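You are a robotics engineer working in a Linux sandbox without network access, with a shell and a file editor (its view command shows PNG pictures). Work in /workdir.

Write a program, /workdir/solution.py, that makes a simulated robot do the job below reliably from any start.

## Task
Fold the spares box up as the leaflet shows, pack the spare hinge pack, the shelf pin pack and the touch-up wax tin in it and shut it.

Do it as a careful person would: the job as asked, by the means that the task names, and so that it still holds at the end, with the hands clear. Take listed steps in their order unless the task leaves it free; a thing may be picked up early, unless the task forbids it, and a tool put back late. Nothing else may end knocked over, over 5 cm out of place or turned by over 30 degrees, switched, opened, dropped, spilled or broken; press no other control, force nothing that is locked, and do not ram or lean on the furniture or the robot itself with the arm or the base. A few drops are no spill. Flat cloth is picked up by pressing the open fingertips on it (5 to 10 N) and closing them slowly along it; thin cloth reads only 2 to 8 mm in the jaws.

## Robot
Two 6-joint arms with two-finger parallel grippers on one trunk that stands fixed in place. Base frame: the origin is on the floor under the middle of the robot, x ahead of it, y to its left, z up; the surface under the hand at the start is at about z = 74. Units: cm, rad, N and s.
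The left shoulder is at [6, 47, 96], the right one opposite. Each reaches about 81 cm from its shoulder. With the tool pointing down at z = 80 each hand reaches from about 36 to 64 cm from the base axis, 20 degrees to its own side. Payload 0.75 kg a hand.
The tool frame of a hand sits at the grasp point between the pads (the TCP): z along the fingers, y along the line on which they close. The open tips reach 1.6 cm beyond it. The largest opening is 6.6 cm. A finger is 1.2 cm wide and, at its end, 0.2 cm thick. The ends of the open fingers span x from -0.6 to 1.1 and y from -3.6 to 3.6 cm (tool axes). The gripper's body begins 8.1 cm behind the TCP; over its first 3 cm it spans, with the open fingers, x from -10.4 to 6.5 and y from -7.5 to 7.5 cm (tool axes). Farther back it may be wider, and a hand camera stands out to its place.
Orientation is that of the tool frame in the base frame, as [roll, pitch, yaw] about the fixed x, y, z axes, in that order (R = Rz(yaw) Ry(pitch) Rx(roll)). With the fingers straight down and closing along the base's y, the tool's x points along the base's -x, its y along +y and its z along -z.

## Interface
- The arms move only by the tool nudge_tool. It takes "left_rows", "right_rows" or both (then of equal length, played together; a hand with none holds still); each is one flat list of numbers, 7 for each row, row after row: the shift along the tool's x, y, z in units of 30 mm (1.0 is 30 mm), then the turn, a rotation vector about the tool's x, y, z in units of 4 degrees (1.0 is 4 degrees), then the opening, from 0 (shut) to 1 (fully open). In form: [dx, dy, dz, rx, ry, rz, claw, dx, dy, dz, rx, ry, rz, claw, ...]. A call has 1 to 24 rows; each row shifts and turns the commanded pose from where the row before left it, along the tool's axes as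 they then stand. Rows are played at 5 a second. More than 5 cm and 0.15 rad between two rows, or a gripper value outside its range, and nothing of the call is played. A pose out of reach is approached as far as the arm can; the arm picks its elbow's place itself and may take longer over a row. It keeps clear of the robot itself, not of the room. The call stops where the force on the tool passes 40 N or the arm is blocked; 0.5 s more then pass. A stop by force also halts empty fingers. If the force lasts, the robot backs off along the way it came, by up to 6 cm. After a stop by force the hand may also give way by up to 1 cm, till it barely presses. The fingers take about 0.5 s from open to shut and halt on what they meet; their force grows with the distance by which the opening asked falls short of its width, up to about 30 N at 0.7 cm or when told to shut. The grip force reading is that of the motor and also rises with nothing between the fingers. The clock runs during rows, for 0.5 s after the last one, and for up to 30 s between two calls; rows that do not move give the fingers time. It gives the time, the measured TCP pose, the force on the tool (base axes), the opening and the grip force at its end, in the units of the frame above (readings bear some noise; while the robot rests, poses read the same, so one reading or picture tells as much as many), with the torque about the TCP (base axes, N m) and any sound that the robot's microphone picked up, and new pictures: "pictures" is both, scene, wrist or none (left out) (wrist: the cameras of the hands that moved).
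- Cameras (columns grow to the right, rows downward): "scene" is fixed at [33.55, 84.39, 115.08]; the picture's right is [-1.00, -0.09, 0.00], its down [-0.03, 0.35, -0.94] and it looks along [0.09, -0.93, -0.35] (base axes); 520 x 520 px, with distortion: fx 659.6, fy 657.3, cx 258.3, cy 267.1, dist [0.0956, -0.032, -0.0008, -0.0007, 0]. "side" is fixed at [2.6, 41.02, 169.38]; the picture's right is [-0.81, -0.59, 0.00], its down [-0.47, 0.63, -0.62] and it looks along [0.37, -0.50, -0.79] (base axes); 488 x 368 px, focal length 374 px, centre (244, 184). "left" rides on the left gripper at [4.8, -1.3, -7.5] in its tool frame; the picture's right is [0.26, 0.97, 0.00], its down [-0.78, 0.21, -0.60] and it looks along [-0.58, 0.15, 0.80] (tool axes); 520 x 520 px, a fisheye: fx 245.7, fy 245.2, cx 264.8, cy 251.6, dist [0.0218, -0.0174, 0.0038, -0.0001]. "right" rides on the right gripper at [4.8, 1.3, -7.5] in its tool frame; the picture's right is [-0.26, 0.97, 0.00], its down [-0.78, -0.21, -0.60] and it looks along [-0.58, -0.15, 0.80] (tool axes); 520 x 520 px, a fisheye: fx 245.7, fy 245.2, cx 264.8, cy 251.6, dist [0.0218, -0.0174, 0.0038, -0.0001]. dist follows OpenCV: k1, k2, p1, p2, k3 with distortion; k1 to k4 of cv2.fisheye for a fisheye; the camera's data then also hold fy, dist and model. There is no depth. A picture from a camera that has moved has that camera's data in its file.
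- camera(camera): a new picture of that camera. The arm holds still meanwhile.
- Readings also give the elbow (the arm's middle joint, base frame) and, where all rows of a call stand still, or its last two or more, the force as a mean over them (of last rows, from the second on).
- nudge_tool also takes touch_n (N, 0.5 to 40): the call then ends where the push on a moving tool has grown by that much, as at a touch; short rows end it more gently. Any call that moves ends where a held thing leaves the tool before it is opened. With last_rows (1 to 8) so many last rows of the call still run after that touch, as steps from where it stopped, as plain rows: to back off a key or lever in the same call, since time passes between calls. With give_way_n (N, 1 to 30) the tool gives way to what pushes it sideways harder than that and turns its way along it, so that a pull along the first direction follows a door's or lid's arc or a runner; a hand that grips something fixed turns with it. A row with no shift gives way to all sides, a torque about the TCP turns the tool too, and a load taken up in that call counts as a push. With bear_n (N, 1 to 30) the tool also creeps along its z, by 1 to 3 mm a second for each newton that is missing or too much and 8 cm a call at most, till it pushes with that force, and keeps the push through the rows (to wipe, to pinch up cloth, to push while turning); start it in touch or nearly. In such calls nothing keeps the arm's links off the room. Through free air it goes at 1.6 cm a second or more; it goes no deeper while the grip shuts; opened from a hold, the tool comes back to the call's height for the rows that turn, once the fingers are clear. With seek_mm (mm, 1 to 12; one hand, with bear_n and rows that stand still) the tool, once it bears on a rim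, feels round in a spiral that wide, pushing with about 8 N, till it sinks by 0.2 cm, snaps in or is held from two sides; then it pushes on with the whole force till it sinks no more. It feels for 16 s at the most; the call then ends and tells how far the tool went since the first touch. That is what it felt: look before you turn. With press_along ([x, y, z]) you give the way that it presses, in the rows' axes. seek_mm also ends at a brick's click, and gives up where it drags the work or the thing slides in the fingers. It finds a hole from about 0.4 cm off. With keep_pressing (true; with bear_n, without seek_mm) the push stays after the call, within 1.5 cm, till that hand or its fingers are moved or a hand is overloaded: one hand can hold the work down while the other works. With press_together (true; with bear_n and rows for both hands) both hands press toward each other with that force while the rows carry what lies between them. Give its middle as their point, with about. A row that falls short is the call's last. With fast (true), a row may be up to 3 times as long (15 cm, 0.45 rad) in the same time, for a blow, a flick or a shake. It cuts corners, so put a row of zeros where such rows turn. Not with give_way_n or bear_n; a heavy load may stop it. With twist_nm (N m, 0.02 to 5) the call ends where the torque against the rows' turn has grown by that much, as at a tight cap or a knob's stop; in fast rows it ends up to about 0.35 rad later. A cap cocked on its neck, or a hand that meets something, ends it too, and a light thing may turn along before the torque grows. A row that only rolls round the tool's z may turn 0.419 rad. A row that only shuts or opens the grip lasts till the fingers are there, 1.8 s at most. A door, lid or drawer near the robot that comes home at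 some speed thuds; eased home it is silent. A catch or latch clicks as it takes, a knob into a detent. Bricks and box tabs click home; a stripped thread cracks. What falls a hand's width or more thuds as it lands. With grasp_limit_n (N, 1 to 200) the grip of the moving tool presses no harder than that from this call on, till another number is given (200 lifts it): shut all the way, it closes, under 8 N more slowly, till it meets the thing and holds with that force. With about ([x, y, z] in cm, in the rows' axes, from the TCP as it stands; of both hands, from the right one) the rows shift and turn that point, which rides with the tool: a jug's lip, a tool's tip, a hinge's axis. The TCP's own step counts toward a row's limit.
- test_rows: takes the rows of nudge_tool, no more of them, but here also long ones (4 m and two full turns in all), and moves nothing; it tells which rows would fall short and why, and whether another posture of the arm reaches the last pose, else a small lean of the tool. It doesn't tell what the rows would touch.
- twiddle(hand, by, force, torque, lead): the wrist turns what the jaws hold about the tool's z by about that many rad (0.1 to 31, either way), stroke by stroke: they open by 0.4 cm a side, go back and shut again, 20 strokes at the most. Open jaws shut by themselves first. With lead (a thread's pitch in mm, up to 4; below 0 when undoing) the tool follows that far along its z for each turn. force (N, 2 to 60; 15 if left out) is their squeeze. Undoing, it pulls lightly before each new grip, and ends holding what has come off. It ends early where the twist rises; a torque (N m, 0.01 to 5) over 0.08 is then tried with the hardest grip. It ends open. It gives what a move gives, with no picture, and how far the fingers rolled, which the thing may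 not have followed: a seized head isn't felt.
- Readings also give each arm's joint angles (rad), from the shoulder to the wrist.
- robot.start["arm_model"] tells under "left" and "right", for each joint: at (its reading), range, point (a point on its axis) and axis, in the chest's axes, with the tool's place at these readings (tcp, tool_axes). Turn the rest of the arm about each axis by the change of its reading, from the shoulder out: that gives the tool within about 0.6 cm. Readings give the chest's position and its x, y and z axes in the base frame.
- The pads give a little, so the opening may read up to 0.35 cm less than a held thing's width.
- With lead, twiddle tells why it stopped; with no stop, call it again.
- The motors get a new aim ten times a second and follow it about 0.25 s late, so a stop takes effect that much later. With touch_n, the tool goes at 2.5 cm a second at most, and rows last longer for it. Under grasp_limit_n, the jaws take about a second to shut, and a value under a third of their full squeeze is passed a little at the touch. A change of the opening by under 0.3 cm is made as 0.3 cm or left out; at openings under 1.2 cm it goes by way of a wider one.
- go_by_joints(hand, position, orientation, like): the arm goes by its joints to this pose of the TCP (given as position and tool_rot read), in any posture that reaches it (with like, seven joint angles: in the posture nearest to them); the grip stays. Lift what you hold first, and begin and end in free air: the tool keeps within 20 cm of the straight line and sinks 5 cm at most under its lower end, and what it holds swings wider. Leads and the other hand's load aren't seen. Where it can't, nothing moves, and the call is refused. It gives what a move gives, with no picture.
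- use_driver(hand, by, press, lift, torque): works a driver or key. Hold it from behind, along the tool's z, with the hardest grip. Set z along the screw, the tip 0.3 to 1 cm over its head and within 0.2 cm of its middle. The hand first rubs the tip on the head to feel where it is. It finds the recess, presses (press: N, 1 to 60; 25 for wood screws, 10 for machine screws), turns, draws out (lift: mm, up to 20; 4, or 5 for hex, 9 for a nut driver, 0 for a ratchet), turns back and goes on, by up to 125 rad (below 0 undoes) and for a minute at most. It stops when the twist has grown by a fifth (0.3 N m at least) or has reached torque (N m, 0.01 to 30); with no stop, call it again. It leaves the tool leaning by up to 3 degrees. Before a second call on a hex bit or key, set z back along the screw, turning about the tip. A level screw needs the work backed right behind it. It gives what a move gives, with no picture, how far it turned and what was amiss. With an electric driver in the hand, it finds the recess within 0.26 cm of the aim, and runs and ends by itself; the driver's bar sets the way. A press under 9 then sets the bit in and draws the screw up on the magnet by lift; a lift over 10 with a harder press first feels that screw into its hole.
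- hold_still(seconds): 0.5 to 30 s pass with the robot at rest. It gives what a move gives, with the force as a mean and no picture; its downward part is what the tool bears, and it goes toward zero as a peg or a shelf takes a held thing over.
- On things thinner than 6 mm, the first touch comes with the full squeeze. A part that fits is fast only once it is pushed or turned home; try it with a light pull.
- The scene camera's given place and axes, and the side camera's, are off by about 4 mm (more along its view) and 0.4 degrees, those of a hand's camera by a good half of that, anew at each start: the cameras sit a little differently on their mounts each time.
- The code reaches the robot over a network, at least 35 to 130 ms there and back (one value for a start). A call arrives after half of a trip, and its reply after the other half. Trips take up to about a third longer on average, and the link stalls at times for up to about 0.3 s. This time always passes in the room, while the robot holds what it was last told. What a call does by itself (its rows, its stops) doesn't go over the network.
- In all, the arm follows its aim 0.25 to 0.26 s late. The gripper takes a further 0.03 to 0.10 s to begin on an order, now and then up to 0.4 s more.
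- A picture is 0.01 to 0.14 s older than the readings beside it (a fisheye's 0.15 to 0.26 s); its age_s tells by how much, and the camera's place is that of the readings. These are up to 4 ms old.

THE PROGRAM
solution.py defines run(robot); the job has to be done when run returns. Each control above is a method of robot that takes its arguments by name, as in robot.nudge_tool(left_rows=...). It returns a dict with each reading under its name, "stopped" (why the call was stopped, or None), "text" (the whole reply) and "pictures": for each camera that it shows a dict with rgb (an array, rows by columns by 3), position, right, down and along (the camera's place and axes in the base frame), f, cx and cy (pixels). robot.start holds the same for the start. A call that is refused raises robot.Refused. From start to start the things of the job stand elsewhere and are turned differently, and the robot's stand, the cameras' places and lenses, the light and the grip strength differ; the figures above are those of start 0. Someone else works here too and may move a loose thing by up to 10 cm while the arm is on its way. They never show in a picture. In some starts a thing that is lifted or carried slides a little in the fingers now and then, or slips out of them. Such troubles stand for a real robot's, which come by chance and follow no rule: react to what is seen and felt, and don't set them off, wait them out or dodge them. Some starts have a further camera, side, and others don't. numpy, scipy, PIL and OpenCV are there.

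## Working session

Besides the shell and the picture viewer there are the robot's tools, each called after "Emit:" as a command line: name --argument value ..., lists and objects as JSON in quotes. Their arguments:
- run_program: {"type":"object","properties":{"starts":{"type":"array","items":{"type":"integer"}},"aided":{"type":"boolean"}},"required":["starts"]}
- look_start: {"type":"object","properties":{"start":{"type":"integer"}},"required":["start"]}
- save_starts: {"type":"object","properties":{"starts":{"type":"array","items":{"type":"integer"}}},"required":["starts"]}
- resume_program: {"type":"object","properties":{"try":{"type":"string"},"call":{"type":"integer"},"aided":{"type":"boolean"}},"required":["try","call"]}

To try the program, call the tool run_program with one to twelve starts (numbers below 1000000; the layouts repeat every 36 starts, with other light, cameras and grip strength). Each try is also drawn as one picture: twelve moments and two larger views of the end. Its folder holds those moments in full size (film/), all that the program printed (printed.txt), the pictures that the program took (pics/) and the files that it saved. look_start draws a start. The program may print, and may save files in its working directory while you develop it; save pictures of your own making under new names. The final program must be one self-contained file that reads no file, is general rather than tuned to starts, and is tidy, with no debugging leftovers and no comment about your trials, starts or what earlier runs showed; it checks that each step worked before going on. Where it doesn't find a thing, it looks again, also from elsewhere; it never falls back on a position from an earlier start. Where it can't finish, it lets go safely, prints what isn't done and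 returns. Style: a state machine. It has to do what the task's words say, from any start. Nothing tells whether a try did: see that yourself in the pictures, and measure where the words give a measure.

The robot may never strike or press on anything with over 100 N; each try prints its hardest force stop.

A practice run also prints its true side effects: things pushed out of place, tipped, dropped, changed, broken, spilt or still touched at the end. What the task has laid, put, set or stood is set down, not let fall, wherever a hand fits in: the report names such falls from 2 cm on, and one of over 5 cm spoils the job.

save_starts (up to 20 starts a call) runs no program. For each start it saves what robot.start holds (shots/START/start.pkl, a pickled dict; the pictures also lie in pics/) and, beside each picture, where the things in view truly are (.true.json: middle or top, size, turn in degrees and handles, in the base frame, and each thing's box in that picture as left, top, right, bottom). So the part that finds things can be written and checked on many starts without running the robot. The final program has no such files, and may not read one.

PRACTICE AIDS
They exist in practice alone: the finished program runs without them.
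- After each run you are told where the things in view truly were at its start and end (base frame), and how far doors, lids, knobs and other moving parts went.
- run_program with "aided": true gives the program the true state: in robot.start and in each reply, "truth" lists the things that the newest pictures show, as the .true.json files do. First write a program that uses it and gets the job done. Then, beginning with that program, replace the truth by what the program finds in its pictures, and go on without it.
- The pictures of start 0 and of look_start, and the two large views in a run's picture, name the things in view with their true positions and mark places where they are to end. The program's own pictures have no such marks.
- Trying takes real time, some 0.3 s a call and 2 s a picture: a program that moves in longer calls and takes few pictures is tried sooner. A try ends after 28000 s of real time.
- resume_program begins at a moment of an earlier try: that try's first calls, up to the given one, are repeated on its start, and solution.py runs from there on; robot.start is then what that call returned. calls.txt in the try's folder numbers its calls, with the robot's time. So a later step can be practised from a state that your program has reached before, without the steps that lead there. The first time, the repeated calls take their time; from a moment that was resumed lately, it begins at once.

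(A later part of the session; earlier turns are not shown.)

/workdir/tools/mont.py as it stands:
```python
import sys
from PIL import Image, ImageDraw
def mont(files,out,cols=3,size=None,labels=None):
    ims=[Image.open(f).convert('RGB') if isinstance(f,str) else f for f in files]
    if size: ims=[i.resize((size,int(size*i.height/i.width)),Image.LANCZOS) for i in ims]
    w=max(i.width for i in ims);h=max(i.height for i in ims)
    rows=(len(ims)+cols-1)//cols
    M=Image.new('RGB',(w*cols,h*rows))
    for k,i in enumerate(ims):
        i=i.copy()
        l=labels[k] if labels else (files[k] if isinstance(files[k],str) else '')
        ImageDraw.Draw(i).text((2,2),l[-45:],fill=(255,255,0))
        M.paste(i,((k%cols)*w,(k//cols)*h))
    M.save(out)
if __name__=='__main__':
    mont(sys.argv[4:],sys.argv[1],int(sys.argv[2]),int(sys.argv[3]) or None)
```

Emit:
run_program --starts '[1]' --aided true

```text
start 1: the program ran to its end; ended at 17 s after 11 calls; force stops 0; side effects: none; picture: runs/003_start1/film.png
truly, at the start (base frame, cm): spares box middle [33.0, 1.0, 74.1], turned 14.0 degrees; spare hinge pack middle [36.8, -39.1, 75.2], turned -2.0 degrees; spares box inside top [33.0, 1.2, 74.3], turned 14.0 degrees; shelf pin pack middle [39.2, -27.0, 75.1], turned 11.0 degrees; touch-up wax tin middle [54.0, 29.0, 75.2], turned 139.0 degrees; spares box right back ear middle [42.3, 14.8, 74.1], turned to 0.0 degrees (shut 90.0, open 0.0); spares box right side middle [45.0, 3.9, 74.1], turned to 0.0 degrees (shut 90.0, open 0.0); spares box back wall middle [30.3, 12.0, 74.1], turned to -0.0 degrees (shut 90.0, open 0.0); spares box right lid wing middle [38.6, 25.5, 74.1], turned to 0.0 degrees (shut 90.0, open 0.0); spares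 box lid middle [27.8, 22.5, 74.1], turned to 0.0 degrees (shut 90.0, open 0.0); box leaflet middle [60.7, -1.7, 87.3], turned -88.0 degrees; spares box inner wall middle [37.1, -15.8, 74.1], turned to -0.0 degrees (shut 90.0, open 0.0); spares box wall top middle [36.4, -12.9, 74.1], turned to -0.0 degrees (shut 90.0, open 0.0); spares box right front ear middle [47.6, -7.0, 74.1], turned to -0.0 degrees (shut 90.0, open 0.0); spares box front wall middle [35.7, -10.0, 74.1], turned to -0.0 degrees (shut 90.0, open 0.0); spares box left back ear middle [18.4, 9.0, 74.1], turned to 0.0 degrees (shut 90.0, open 0.0)
truly, at the end (base frame, cm): spares box middle [33.0, 1.0, 74.1], turned 14.0 degrees; spare hinge pack middle [36.8, -39.1, 75.2], turned -2.0 degrees; spares box inside top [33.0, 1.2, 74.3], turned 14.0 degrees; shelf pin pack middle [39.2, -27.0, 75.1], turned 11.0 degrees; touch-up wax tin middle [54.0, 29.0, 75.2], turned 139.0 degrees; spares box right back ear middle [42.3, 14.8, 74.1], turned to 0.0 degrees (shut 90.0, open 0.0); spares box right side middle [45.0, 3.9, 74.1], turned to 0.0 degrees (shut 90.0, open 0.0); spares box back wall middle [30.3, 12.0, 74.1], turned to -0.0 degrees (shut 90.0, open 0.0); spares box right lid wing middle [38.6, 25.5, 74.1], turned to 0.0 degrees (shut 90.0, open 0.0); spares box lid middle [27.8, 22.5, 74.1], turned to 0.0 degrees (shut 90.0, open 0.0); spares box right front ear middle [47.6, -7.0, 74.1], turned to -0.0 degrees (shut 90.0, open 0.0); spares box front wall middle [35.7, -10.0, 74.1], turned to -0.0 degrees (shut 90.0, open 0.0); spares box left back ear middle [18.4, 9.0, 74.1], turned to 0.0 degrees (shut 90.0, open 0.0); box leaflet middle [60.7, -1.7, 87.3], turned -88.0 degrees; spares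 box left side middle [21.1, -1.9, 74.1], turned to 0.0 degrees (shut 90.0, open 0.0); spares box wall top middle [36.4, -12.9, 74.1], turned to -0.0 degrees (shut 90.0, open 0.0)
truly, parts that move: spares box right back ear turns from 90 (shut) to 0 (open) degrees: 0 at the start, 0 to 0 on the way, 0 at the end; spares box right side turns from 90 (shut) to 0 (open) degrees: 0 at the start, 0 to 0 on the way, 0 at the end; spares box back wall turns from 90 (shut) to 0 (open) degrees: -0 at the start, -0 to -0 on the way, -0 at the end; spares box right lid wing turns from 90 (shut) to 0 (open) degrees: 0 at the start, 0 to 0 on the way, 0 at the end; spares box lid turns from 90 (shut) to 0 (open) degrees: 0 at the start, 0 to 0 on the way, 0 at the end; spares box inner wall turns from 90 (shut) to 0 (open) degrees: -0 at the start, -0 to -0 on the way, -0 at the end; spares box wall top turns from 90 (shut) to 0 (open) degrees: -0 at the start, -0 to -0 on the way, -0 at the end; spares box right front ear turns from 90 (shut) to 0 (open) degrees: -0 at the start, -0 to -0 on the way, -0 at the end
 'size': [9.5, 5.0, 2.4], 'yaw': -2.0, 'tilt': 0, 'foot_top_z': [74.0, 76.4]}, {'name': 'spares box inside', 'top': [33.0, 1.2, 74.3], 'size': [16.6, 13.6], 'yaw': 14.0}, {'name': 'shelf pin pack', 'centre': [39.2, -27.0, 75.1], 'size': [6.0, 4.2, 2.2], 'yaw': 11.0, 'tilt': 0, 'foot_top_z': [74.0, 76.2]}, {'name': 'touch-up wax tin', 'centre': [54.0, 29.0, 75.2], 'size': [4.8, 4.8, 2.4], 'yaw': 139.0, 'tilt': 0, 'foot_top_z': [74.0, 76.4]}, {'name': 'spares box right back ear', 'centre': [42.3, 14.8, 74.1], 'handles': [[41.4, 16.9, 74.1]], 'moves': 'turns', 'axis': [0.97, 0.24, 0.0], 'pivot': [43.1, 12.0, 74.1], 'now': 0.0, 'shut_open': [90.0, 0.0]}, {'name': 'spares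 box right side', 'centre': [45.0, 3.9, 74.1], 'moves': 'turns', 'axis': [0.24, -0.97, 0.0], 'pivot': [42.4, 3.3, 74.1], 'now': 0.0, 'shut_open': [90.0, 0.0]}, {'name': 'spares box back wall', 'centre': [30.3, 12.0, 74.1], 'moves': 'turns', 'axis': [0.97, 0.24, 0.0], 'pivot': [31.0, 9.4, 74.1], 'now': -0.0, 'shut_open': [90.0, 0.0]}, {'name': 'spares box right lid wing', 'centre': [38.6, 25.5, 74.1], 'handles': [[39.9, 27.1, 74.1]], 'moves': 'turns', 'axis': [0.24, -0.97, 0.0], 'pivot': [36.7, 24.7, 74.1], 'now': 0.0, 'shut_open': [90.0, 0.0]}, {'name': 'spares box lid', 'centre': [27.8, 22.5, 74.1], 'moves': 'turns', 'axis': [0.97, 0.24, 0.0], 'pivot': [29.7, 14.5, 74.1], 'now': 0.0, 'shut_open': [90.0, 0.0]}, {'name': 'spares box right front ear', 'centre': [47.6, -7.0, 74.1], 'handles': [[47.8, -9.3, 74.1]], 'moves': 'turns', 'axis': [-0.97, -0.24, 0.0], 'pivot': [47.0, -4.2, 74.1], 'now': -0.0, 'shut_open': [90.0, 0.0]}, {'name': 'spares box front wall', 'centre': [35.7, -10.0, 74.1], 'moves': 'turns', 'axis': [-0.97, -0.24, 0.0], 'pivot': [35.1, -7.4, 74.1], 'now': -0.0, 'shut_open': [90.0, 0.0]}, {'name': 'spares box left back ear', 'centre': [18.4, 9.0, 74.1], 'handles': [[18.9, 11.5, 74.1]], 'moves': 'turns', 'axis': [0.97, 0.24, 0.0], 'pivot': [19.0, 6.1, 74.1], 'now': 0.0, 'shut_open': [90.0, 0.0]}, {'name': 'box leaflet', 'centre': [60.7, -1.7, 87.3], 'size': [42.0, 19.3, 26.5], 'yaw': -88.0, 'tilt': 0, 'foot_top_z': [74.0, 100.5]}, {'name': 'spares box left side', 'centre': [21.1, -1.9, 74.1], 'moves': 'turns', 'axis': [-0.24, 0.97, 0.0], 'pivot': [23.6, -1.3, 74.1], 'now': 0.0, 'shut_open': [90.0, 0.0]}, {'name': 'spares box wall top', 'centre': [36.4, -12.9, 74.1], 'moves': 'turns', 'axis': [-0.97, -0.24, 0.0], 'pivot': [36.3, -12.6, 74.1], 'now': -0.0, 'shut_open':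 [90.0, 0.0]}]
```

```bash
cd /workdir; ls -R runs/003_start1 | head -60; cut -c1-600 runs/003_start1/printed.txt; cat runs/003_start1/calls.txt | cut -c1-300
```

```text
runs/003_start1:
calls.txt
film
film.png
pics
printed.txt
solution.py

runs/003_start1/film:
00_0s.png
01_0s.png
02_6s.png
03_6s.png
04_6s.png
05_11s.png
06_11s.png
07_17s.png
08_17s.png
09_17s.png
10_17s.png
11_17s.png

runs/003_start1/pics:
000_left.json
000_left.png
000_right.json
000_right.png
000_scene.json
000_scene.png
000_side.json
000_side.png
004_left.json
004_left.png
006_left.json
006_left.png
007_left.json
007_left.png
008_left.json
008_left.png
010_left.json
010_left.png
011_left.json
011_left.png
012_left.json
012_left.png
013_left.json
013_left.png
013_scene.json
013_scene.png
['Refused', 'start']
dict_keys(['stopped', 'text', 'time_s', 'left_position', 'left_tool_rot', 'left_force', 'left_torque', 'left_grip_width', 'left_grip_force', 'left_joint angles', 'left_elbow', 'right_position', 'right_tool_rot', 'right_force', 'right_torque', 'right_grip_width', 'right_grip_force', 'right_joint angles', 'right_elbow', 'chest position', 'chest axes', 'head pan, tilt', 'truth', 'pictures', 'arm_model'])
time_s: 1.0
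left_position: [39.96, 11.6, 96.71]
left_tool_rot: [3.129, -0.014, 3.136]
left_force: [3.9, -5.3, 2.2]
left_mean force: [4.12, -4.48, 1.92]
left_torque: [0.27, 0.06, 0.03]
left_grip_width: 6.6
left_grip_force: 0.1
left_joint angles: [0.806, 0.497, 0.0, 1.168, 0.002, 1.494, 0.799]
left_elbow: [19.5, 32.92, 119.5]
right_position: [36.54, -20.06, 103.47]
right_tool_rot: [-3.135, -0.014, -3.138]
right_force: [-2.2, -2.2, -1.7]
right_mean force: [-1.71, -1.09, -1.29]
right_torque: [-0.01, -0.11, -0.02]
right_grip_width: 6.6
right_grip_force: 0.1
right_joint angles: [0.723, 0.175, 0.0, 1.433, 0.003, 1.552, 0.719]
right_elbow: [14.28, -39.7, 124.5]
left joints allow a turn about the tool's z of: [3.84, -2.269]
chest position: [-0.01, 0.01, 95.99]
chest axes: [[1.0, 0.0, 0.0], [0.0, 1.0, 0.0], [0.0, 0.0, 1.0]]
head pan, tilt: [-0.185, 0.981]
dict_keys(['stopped', 'text', 'time_s', 'left_position', 'left_tool_rot', 'left_force', 'left_mean force', 'left_torque', 'left_grip_width', 'left_grip_force', 'left_joint angles', 'left_elbow', 'right_position', 'right_tool_rot', 'right_force', 'right_mean force', 'right_torque', 'right_grip_width', 'right_grip_force', 'right_joint angles', 'right_elbow', "left joints allow a turn about the tool's z of", 'chest position', 'chest axes', 'head pan, tilt', 'truth', 'pictures'])
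time_s: 2.0
left_position: [39.96, 11.6, 96.7]
left_tool_rot: [3.129, -0.014, 3.136]
left_force: [4.5, -5.3, 1.1]
left_mean force: [3.98, -4.8, 1.8]
left_torque: [0.2, 0.07, 0.01]
left_grip_width: 6.6
left_grip_force: 0.0
left_joint angles: [0.806, 0.497, 0.0, 1.168, 0.002, 1.494, 0.799]
left_elbow: [19.5, 32.92, 119.5]
right_position: [36.54, -20.06, 103.48]
right_tool_rot: [-3.135, -0.014, -3.14]
right_force: [-1.4, -1.4, -2.3]
right_mean force: [-2.15, -1.4, -1.08]
right_torque: [0.01, -0.11, -0.03]
right_grip_width: 6.6
right_grip_force: 0.1
right_joint angles: [0.723, 0.175, 0.0, 1.433, 0.003, 1.552, 0.719]
right_elbow: [14.28, -39.7, 124.5]
left joints allow a turn about the tool's z of: [3.84, -2.269]
chest position: [-0.01, 0.01, 95.99]
chest axes: [[1.0, 0.0, 0.0], [0.0, 1.0, 0.0], [0.0, 0.0, 1.0]]
head pan, tilt: [-0.185, 0.981]
dict_keys(['stopped', 'text', 'time_s', 'left_position', 'left_tool_rot', 'left_force', 'left_mean force', 'left_torque', 'left_grip_width', 'left_grip_force', 'left_joint angles', 'left_elbow', 'right_position', 'right_tool_rot', 'right_force', 'right_mean force', 'right_torque', 'right_grip_width', 'right_grip_force', 'right_joint angles', 'right_elbow', "left joints allow a turn about the tool's z of", 'chest position', 'chest axes', 'head pan, tilt', 'truth', 'pictures'])
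right cmd [35, -45, 105] got [ 35.34 -45.05 105.04] rot err [0.091 0.917 0.091] None [10.5, 0.7, 1.8] 4.7 [0.065, -0.204, 0.0, 1.827, 0.003, 1.534, 0.061]
left cmd [48, 12, 98] got [48.11 11.94 96.98] rot err [ 1.245  1.801 -0.208] None [12.8, -13.1, 0.8] 6.3 [0.826, 0.463, 0.0, 1.299, -0.417, 1.084, 0.956]
left cmd [50, 12, 88] got [49.87 11.79 88.69] rot err [ 0.081  0.435 -0.447] None [1.6, -1.8, 5.1] 7.8 [0.801, 0.576, 0.0, 1.4, -0.489, 0.848, 1.061]
left cmd [48, 0, 98] got [47.96  0.03 98.23] rot err [ 0.429  0.319 -0.362] None [-12.0, 16.3, -3.9] 9.8 [0.972, 0.93, 0.0, 0.422, -0.424, 1.487, 0.934]
left cmd [50, 0, 88] got [49.83 -0.24 88.6 ] rot err [ 0.182  0.492 -0.562] None [1.3, -3.0, 4.8] 11.4 [0.946, 0.976, 0.0, 0.658, -0.436, 1.22, 1.026]
left cmd [48, -12, 98] got [49.71 -1.94 89.8 ] rot err [ 0.229  0.205 -0.476] None [2.6, -3.5, 0.9] 12.4 [0.967, 1.133, 0.0, 0.311, -0.428, 1.4, 0.967]
left cmd [50, -12, 88] got [51.09 -1.78 80.92] rot err [ 0.282  0.605 -0.62 ] None [-0.7, 1.5, 3.0] 14.1 [0.944, 1.229, 0.0, 0.414, -0.438, 1.213, 1.028]
left cmd [38, 0, 95] got [39.37 10.31 86.85] rot err [ 1.239  0.512 -0.383] None [9.7, -12.0, -4.0] 16.3 [0.836, 0.604, 0.0, 1.325, -0.007, 1.236, 0.831]
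left cmd [38, 0, 95] got [39.21 10.43 86.89] rot err [ 1.014  0.968 -0.73 ] None [8.7, -10.7, -3.4] 17.5 [0.833, 0.6, 0.0, 1.33, 0.002, 1.237, 0.82]
time_s: 17.5
left_position: [39.21, 10.43, 86.89]
left_tool_rot: [3.124, -0.017, 3.129]
left_force: [8.7, -10.7, -3.4]
left_mean force: [10.38, -11.93, -3.29]
left_torque: [0.06, -0.09, -0.04]
left_grip_width: 0.0
left_grip_force: 26.0
left_joint angles: [0.833, 0.6, 0.0, 1.33, 0.002, 1.237, 0.82]
left_elbow: [20.68, 30.79, 117.42]
right_position: [35.12, -45.04, 105.0]
right_tool_rot: [3.138, -0.019, -3.14]
right_force: [5.6, 1.0, 1.0]
right_mean force: [6.19, 0.19, 0.38]
right_torque: [-0.05, -0.19, 0.0]
right_grip_width: 6.6
right_grip_force: 0.1
right_joint angles: [0.065, -0.208, 0.0, 1.833, 0.005, 1.536, 0.061]
right_elbow: [5.61, -46.99, 126.6]
left joints allow a turn about the tool's z of: [3.84, -2.094]
chest position: [-0.01, 0.01, 95.99]
chest axes: [[1.0, 0.0, 0.0], [0.0, 1.0, 0.0], [0.0, 0.0, 1.0]]
head pan, tilt: [-0.185, 0.981]
[{'name': 'spares box', 'centre': [33.0, 1.0, 74.1], 'size': [19.3, 17.3, 0.3], 'yaw': 14.0, 'tilt': 0, 'foot_top_z': [74.0, 74.3]}, {'name': 'spare hinge pack', 'centre': [36.8, -39.1, 75.2], 'size': [9.5, 5.0, 2.4], 'yaw': -2.0, 'tilt': 0, 'foot_top_z': [74.0, 76.4]}, {'name': 'spares box inside', 'top': [33.0, 1.2, 74.3], 'size': [16.6, 13.6], 'yaw': 14.0}, {'name': 'shelf pin pack', 'centre': [39.2, -27.0, 75.1], 'size': [6.0, 4.2, 2.2], 'yaw': 11.0, 'tilt': 0, 'foot_top_z': [74.0, 76.2]}, {'name': 'touch-up wax tin', 'centre': [54.0, 29.0, 75.2], 'size': [4.8, 4.8, 2.4], 'yaw': 139.0, 'ti
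1 1.0 s nudge_tool
2 2.0 s nudge_tool
3 4.7 s nudge_tool
4 6.3 s nudge_tool
5 7.8 s nudge_tool
6 9.8 s nudge_tool
7 11.4 s nudge_tool
8 12.4 s nudge_tool
9 14.1 s nudge_tool
10 16.3 s nudge_tool
11 17.5 s nudge_tool
```

View /workdir/runs/003_start1/film.png

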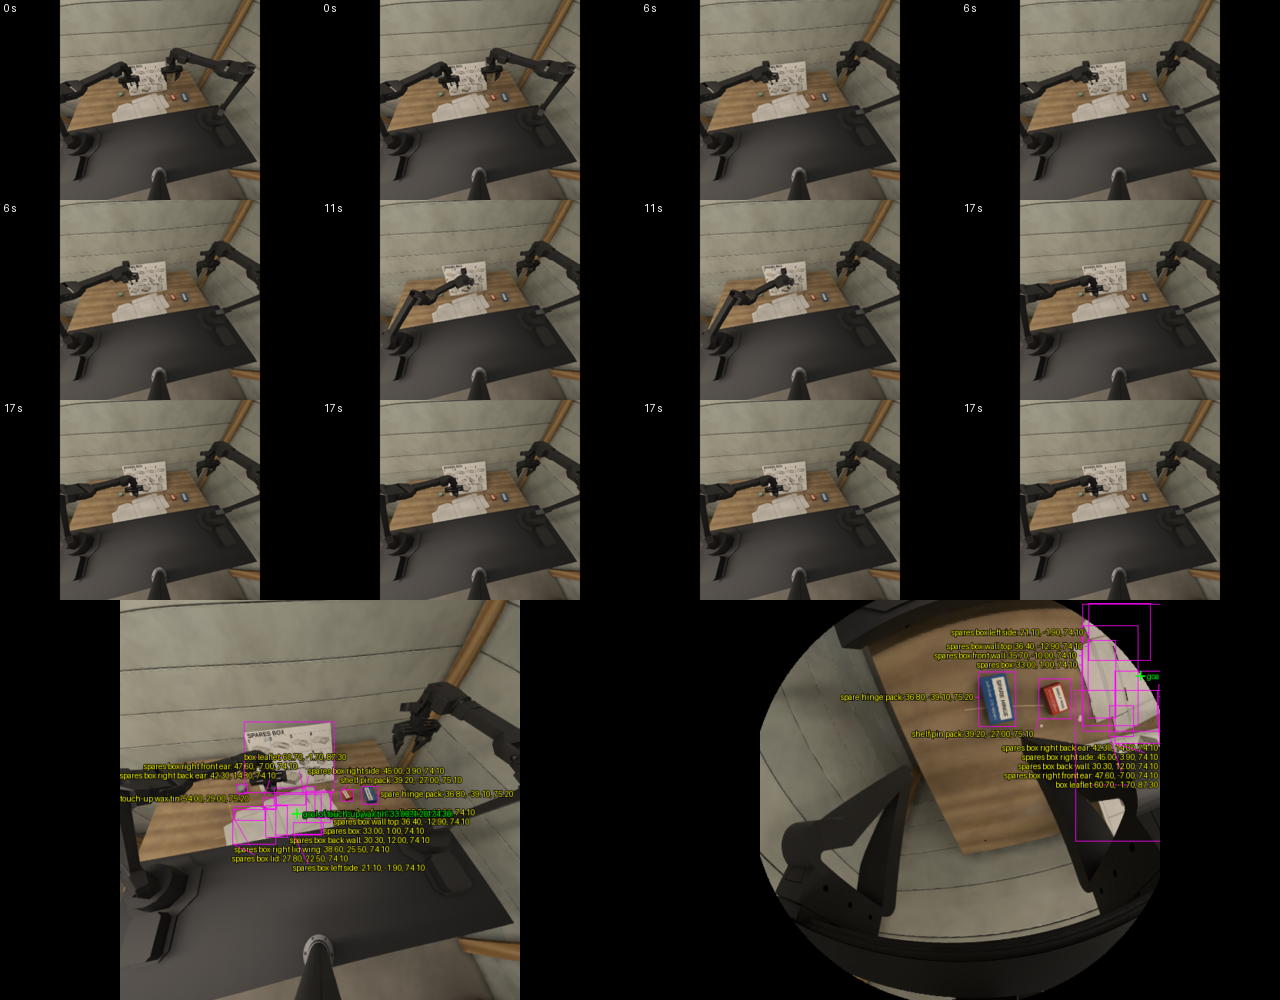

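```bash
cd /workdir; python3 -c "
from PIL import Image
import sys; sys.path.insert(0,'tools')
from mont import mont
fs=['runs/003_start1/pics/%03d_left.png'%i for i in (4,6,7,8,10,13)]
mont([Image.open(f).rotate(180) for f in fs],'v/a.png',3,650,fs)
"
```

```text
(no output)
```

View /workdir/v/a.png

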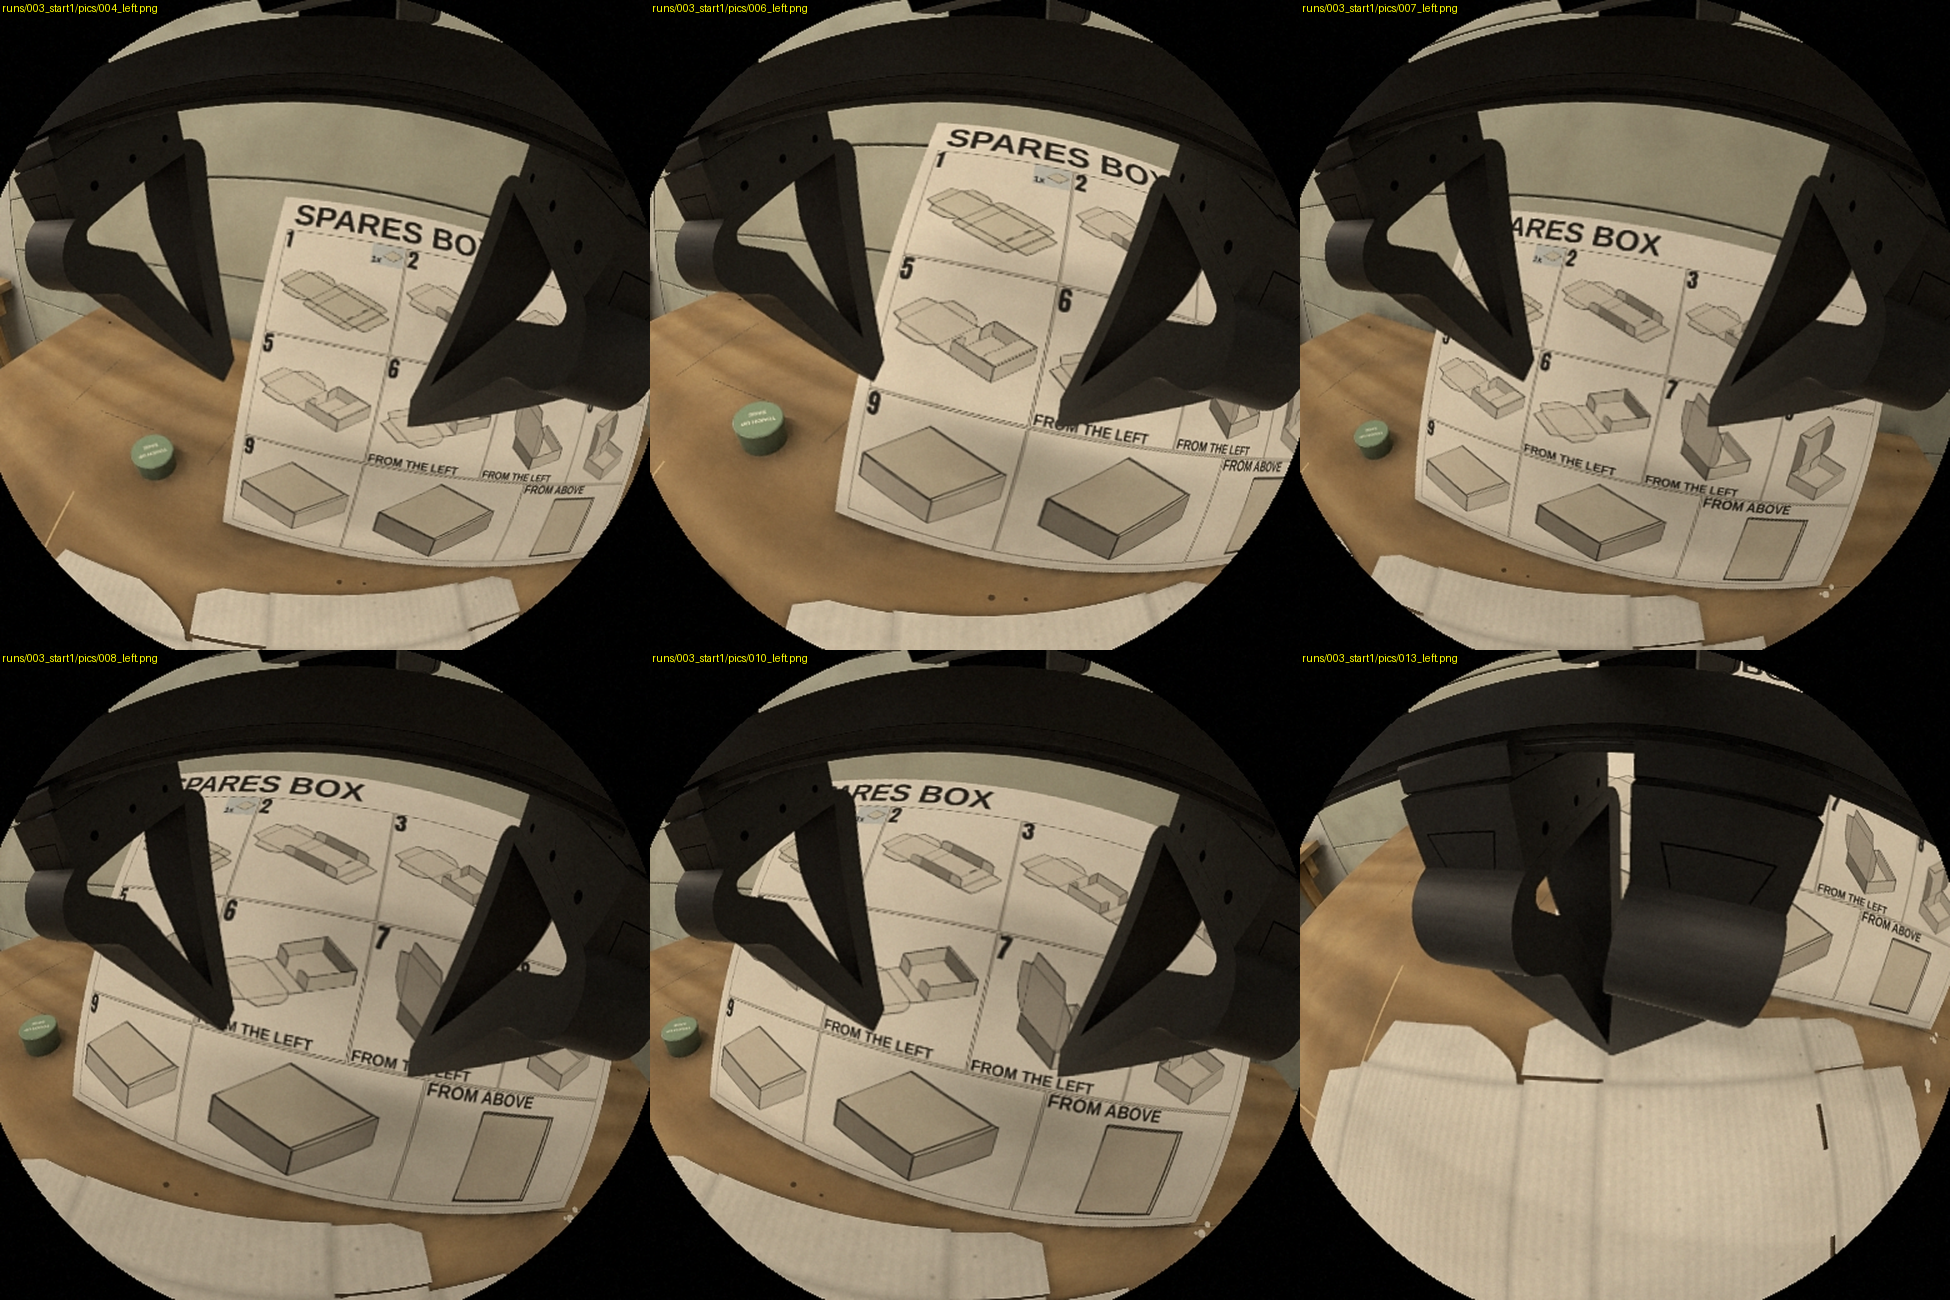

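```bash
cd /workdir; cat > tools/cam.py <<'E'
import numpy as np, json, cv2
from PIL import Image
def load(f):
    c=json.load(open(f[:-4]+'.json'))
    for k in ('position','right','down','along'): c[k]=np.array(c[k],float)
    c['rgb']=np.array(Image.open(f).convert('RGB'))
    return c
def project(c,P):
    P=np.asarray(P,float)-c['position']
    x,y,z=P@c['right'],P@c['down'],P@c['along']
    fy=c.get('fy',c['f'])
    if c.get('model')=='fisheye':
        r=np.hypot(x,y)+1e-12;t=np.arctan2(r,z);k=c['dist'];t2=t*t
        td=t*(1+t2*(k[0]+t2*(k[1]+t2*(k[2]+t2*k[3]))))
        a,b=x/r*td,y/r*td
    else:
        z=np.maximum(z,1e-3);a,b=x/z,y/z
        if 'dist' in c:
            k1,k2,p1,p2,k3=c['dist'];r2=a*a+b*b;s=1+r2*(k1+r2*(k2+r2*k3))
            a,b=a*s+2*p1*a*b+p2*(r2+2*a*a),b*s+p1*(r2+2*b*b)+2*p2*a*b
    return np.stack([c['f']*a+c['cx'],fy*b+c['cy']],-1)
def plane(c,o,u,v,w,h,s):
    a,b=np.meshgrid((np.arange(int(w*s))+.5)/s,(np.arange(int(h*s))+.5)/s)
    P=np.array(o)+a[...,None]*np.array(u)+b[...,None]*np.array(v)
    q=project(c,P).astype(np.float32)
    return cv2.remap(c['rgb'],q[...,0],q[...,1],cv2.INTER_CUBIC)
E
python3 -c "
import sys; sys.path.insert(0,'tools')
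from cam import *
from mont import mont
o=np.array([69.5,21,101]);u=np.array([.035,-1,0]);v=np.array([-.56,-.02,-.83])
ims=[Image.fromarray(plane(load('runs/003_start1/pics/%03d_left.png'%i),o,u,v,46,33,21)) for i in (6,8,7,12)]
mont(ims,'v/a.png',2)
"
```

```text
(no output)
```

View /workdir/v/a.png

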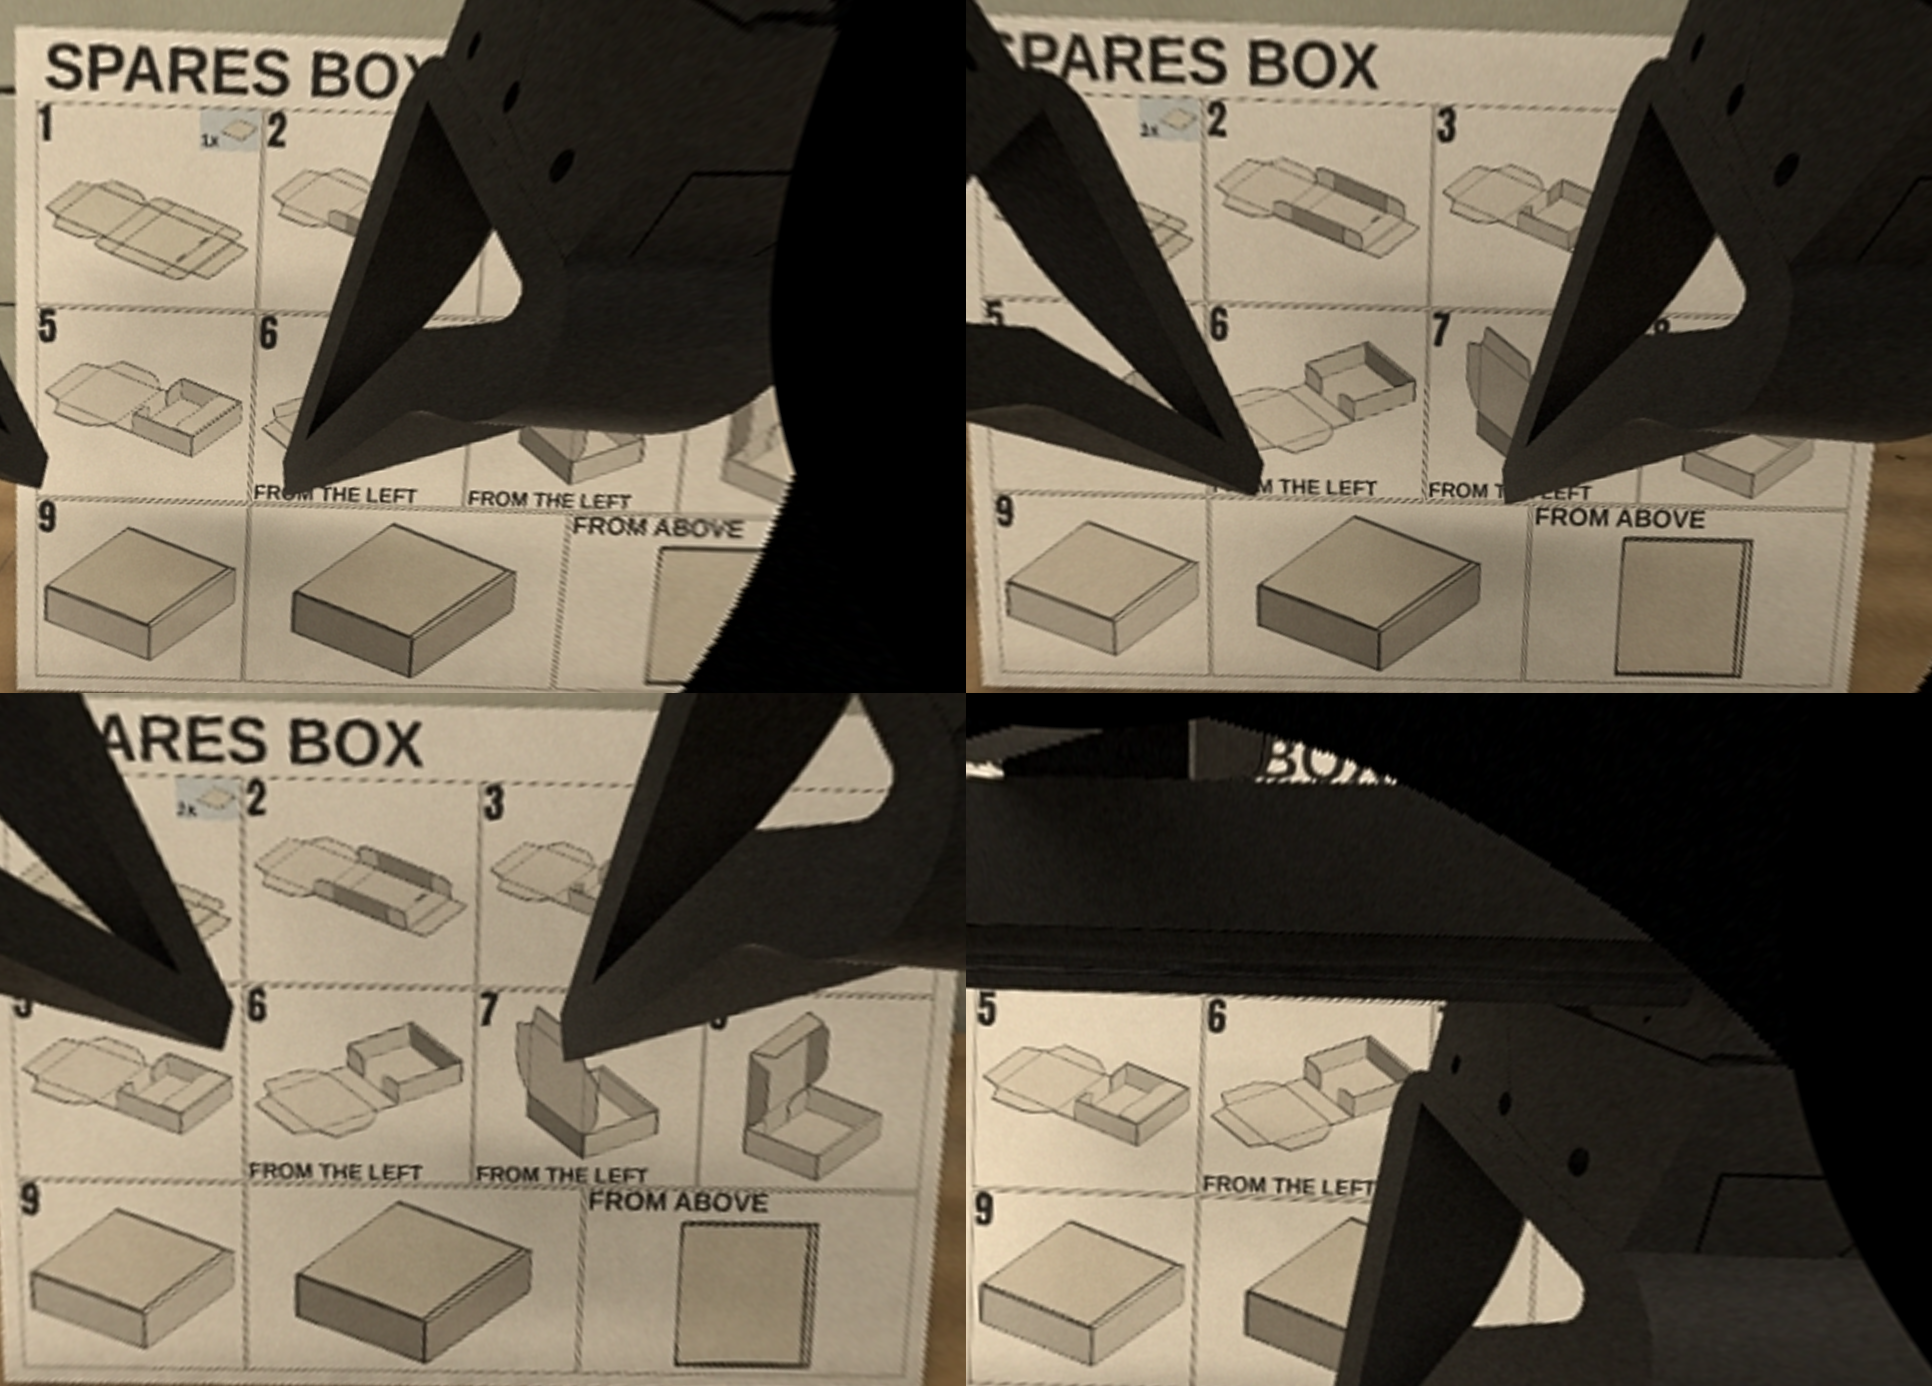

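```bash
cd /workdir; cat > tools/truth.py <<'E'
import json,glob,pickle,numpy as np
def truth(s):
    T={}
    for f in sorted(glob.glob(f'/workdir/shots/{s}/pics/*.true.json')):
        for t in json.load(open(f))['things']: T[t['name']]=t
    return T
def start(s): return pickle.load(open(f'/workdir/shots/{s}/start.pkl','rb'))
def boxpose(T):
    c=np.array(T['spares box']['centre'][:2]); y=np.radians(T['spares box']['yaw'])
    for n in ('spares box lid flap','spares box lid'):
        if n in T:
            d=np.array(T[n]['centre'][:2])-c; y=np.arctan2(-d[0],d[1]); break
    return c,y
E
python3 -c "
import sys; sys.path.insert(0,'tools')
from truth import *
from collections import defaultdict
np.set_printoptions(precision=2,suppress=True)
A=defaultdict(list)
for s in range(36):
    T=truth(s);c,y=boxpose(T);R=np.array([[np.cos(y),-np.sin(y)],[np.sin(y),np.cos(y)]])
    for n,t in T.items():
        if 'pivot' in t:
            f=lambda p:list((np.array(p[:2])-c)@R)
            A[n].append(f(t['centre'])+f(t['pivot'])+(f(t['handles'][0]) if 'handles' in t else [0,0]))
    if 'box leaflet' in T: print(s,T['box leaflet']['centre'],T['box leaflet']['yaw'],c)
for n in sorted(A): print(n,len(A[n]),np.mean(A[n],0),np.std(A[n],0).max())
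from cam import *
from mont import mont
ims=[]
for s,cn in ((15,'scene'),(27,'scene'),(31,'scene'),(7,'side'),(5,'side'),(11,'scene')):
    T=truth(s);c,y=boxpose(T);u=np.array([np.cos(y),np.sin(y),0]);v=np.array([-np.sin(y),np.cos(y),0])
    im=plane(load(f'shots/{s}/pics/000_{cn}.png'),np.r_[c,74.25]-17*u+37*v,u,-v,34,60,9.5)
    ims.append(Image.fromarray(im))
mont(ims,'v/a.png',6)
"
```

```text
1 [60.7, -1.7, 87.3] -88.0 [33.  1.]
spares box back wall 36 [-0.   11.31  0.    8.65  0.    0.  ] 0.04024450217592882
spares box front wall 30 [ -0.01 -11.33  -0.01  -8.66   0.     0.  ] 0.049975456366217925
spares box inner wall 33 [ -0.01 -17.26  -0.   -14.64  -0.01 -19.07] 0.0647026344600354
spares box left back ear 35 [-12.3   11.26 -12.37   8.31 -11.24  13.52] 0.04349755389554052
spares box left front ear 29 [-12.3  -11.24 -12.38  -8.32 -11.27 -13.52] 0.05028419133233488
spares box left lid wing 31 [-11.24  22.47  -9.2   22.14 -12.89  23.71] 0.04622879166093846
spares box left side 27 [-12.32  -0.01  -9.64   0.01   0.     0.  ] 0.04640315527398918
spares box lid 36 [-0.   22.12 -0.   13.94  0.    0.  ] 0.03940021031841381
spares box lid flap 22 [ 0.   32.47 -0.   30.25  0.01 33.96] 0.04321635068527546
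spares box right back ear 25 [12.3  11.25 12.38  8.32 11.87 13.52] 0.04769102948699887
spares box right front ear 20 [ 12.3  -11.27  12.36  -8.34  11.87 -13.53] 0.05836441702397618
spares box right lid wing 22 [11.26 22.45  9.22 22.13 12.92 23.7 ] 0.04184132341696571
spares box right side 17 [12.31 -0.02  9.64 -0.01  0.    0.  ] 0.04685819679529656
spares box wall top 32 [ -0.01 -14.33  -0.01 -13.97   0.     0.  ] 0.0555101773010244
```

View /workdir/v/a.png

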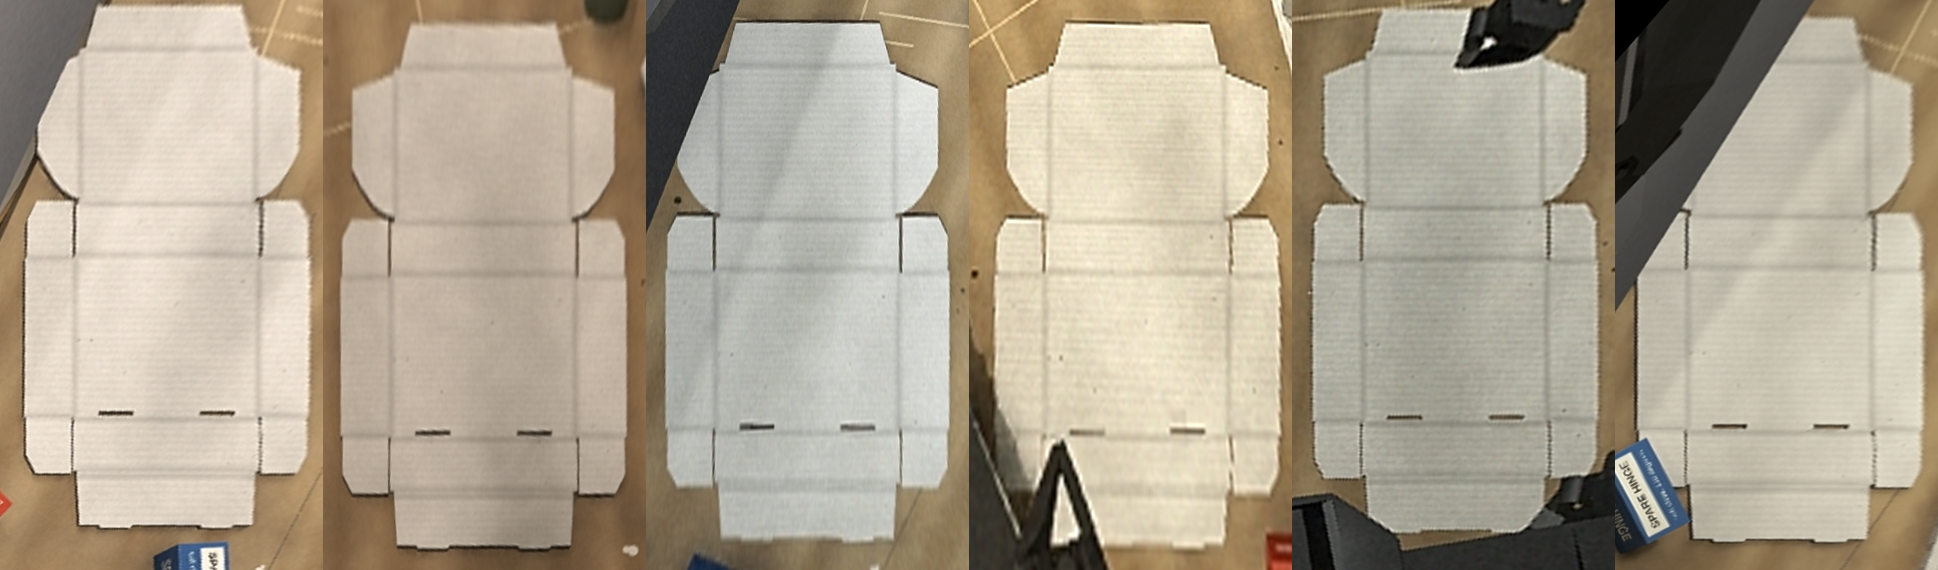

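```bash
cd /workdir; python3 -c "
import sys; sys.path.insert(0,'tools')
from truth import *
from cam import *
from mont import mont
ims=[]
for s,cn in ((2,'scene'),(14,'scene'),(22,'scene'),(1,'scene'),(8,'side'),(11,'side')):
    c=load(f'shots/{s}/pics/000_{cn}.png');im=cv2.resize(c['rgb'],None,fx=1.25,fy=1.25)
    im=np.clip((im/255.)**.6*255,0,255).astype(np.uint8)
    for x,z,col in ((18,83.3,(255,0,0)),(20,83.3,(0,255,0)),(18,78,(0,0,255))):
        P=np.c_[np.full(13,x),np.linspace(-60,60,13),np.full(13,z)]
        for q in project(c,P)*1.25: 
            if abs(q).max()<2000: cv2.circle(im,tuple(int(a) for a in q),2,col,-1)
    ims.append(Image.fromarray(im))
mont(ims,'v/a.png',3)
"
```

```text
(no output)
```

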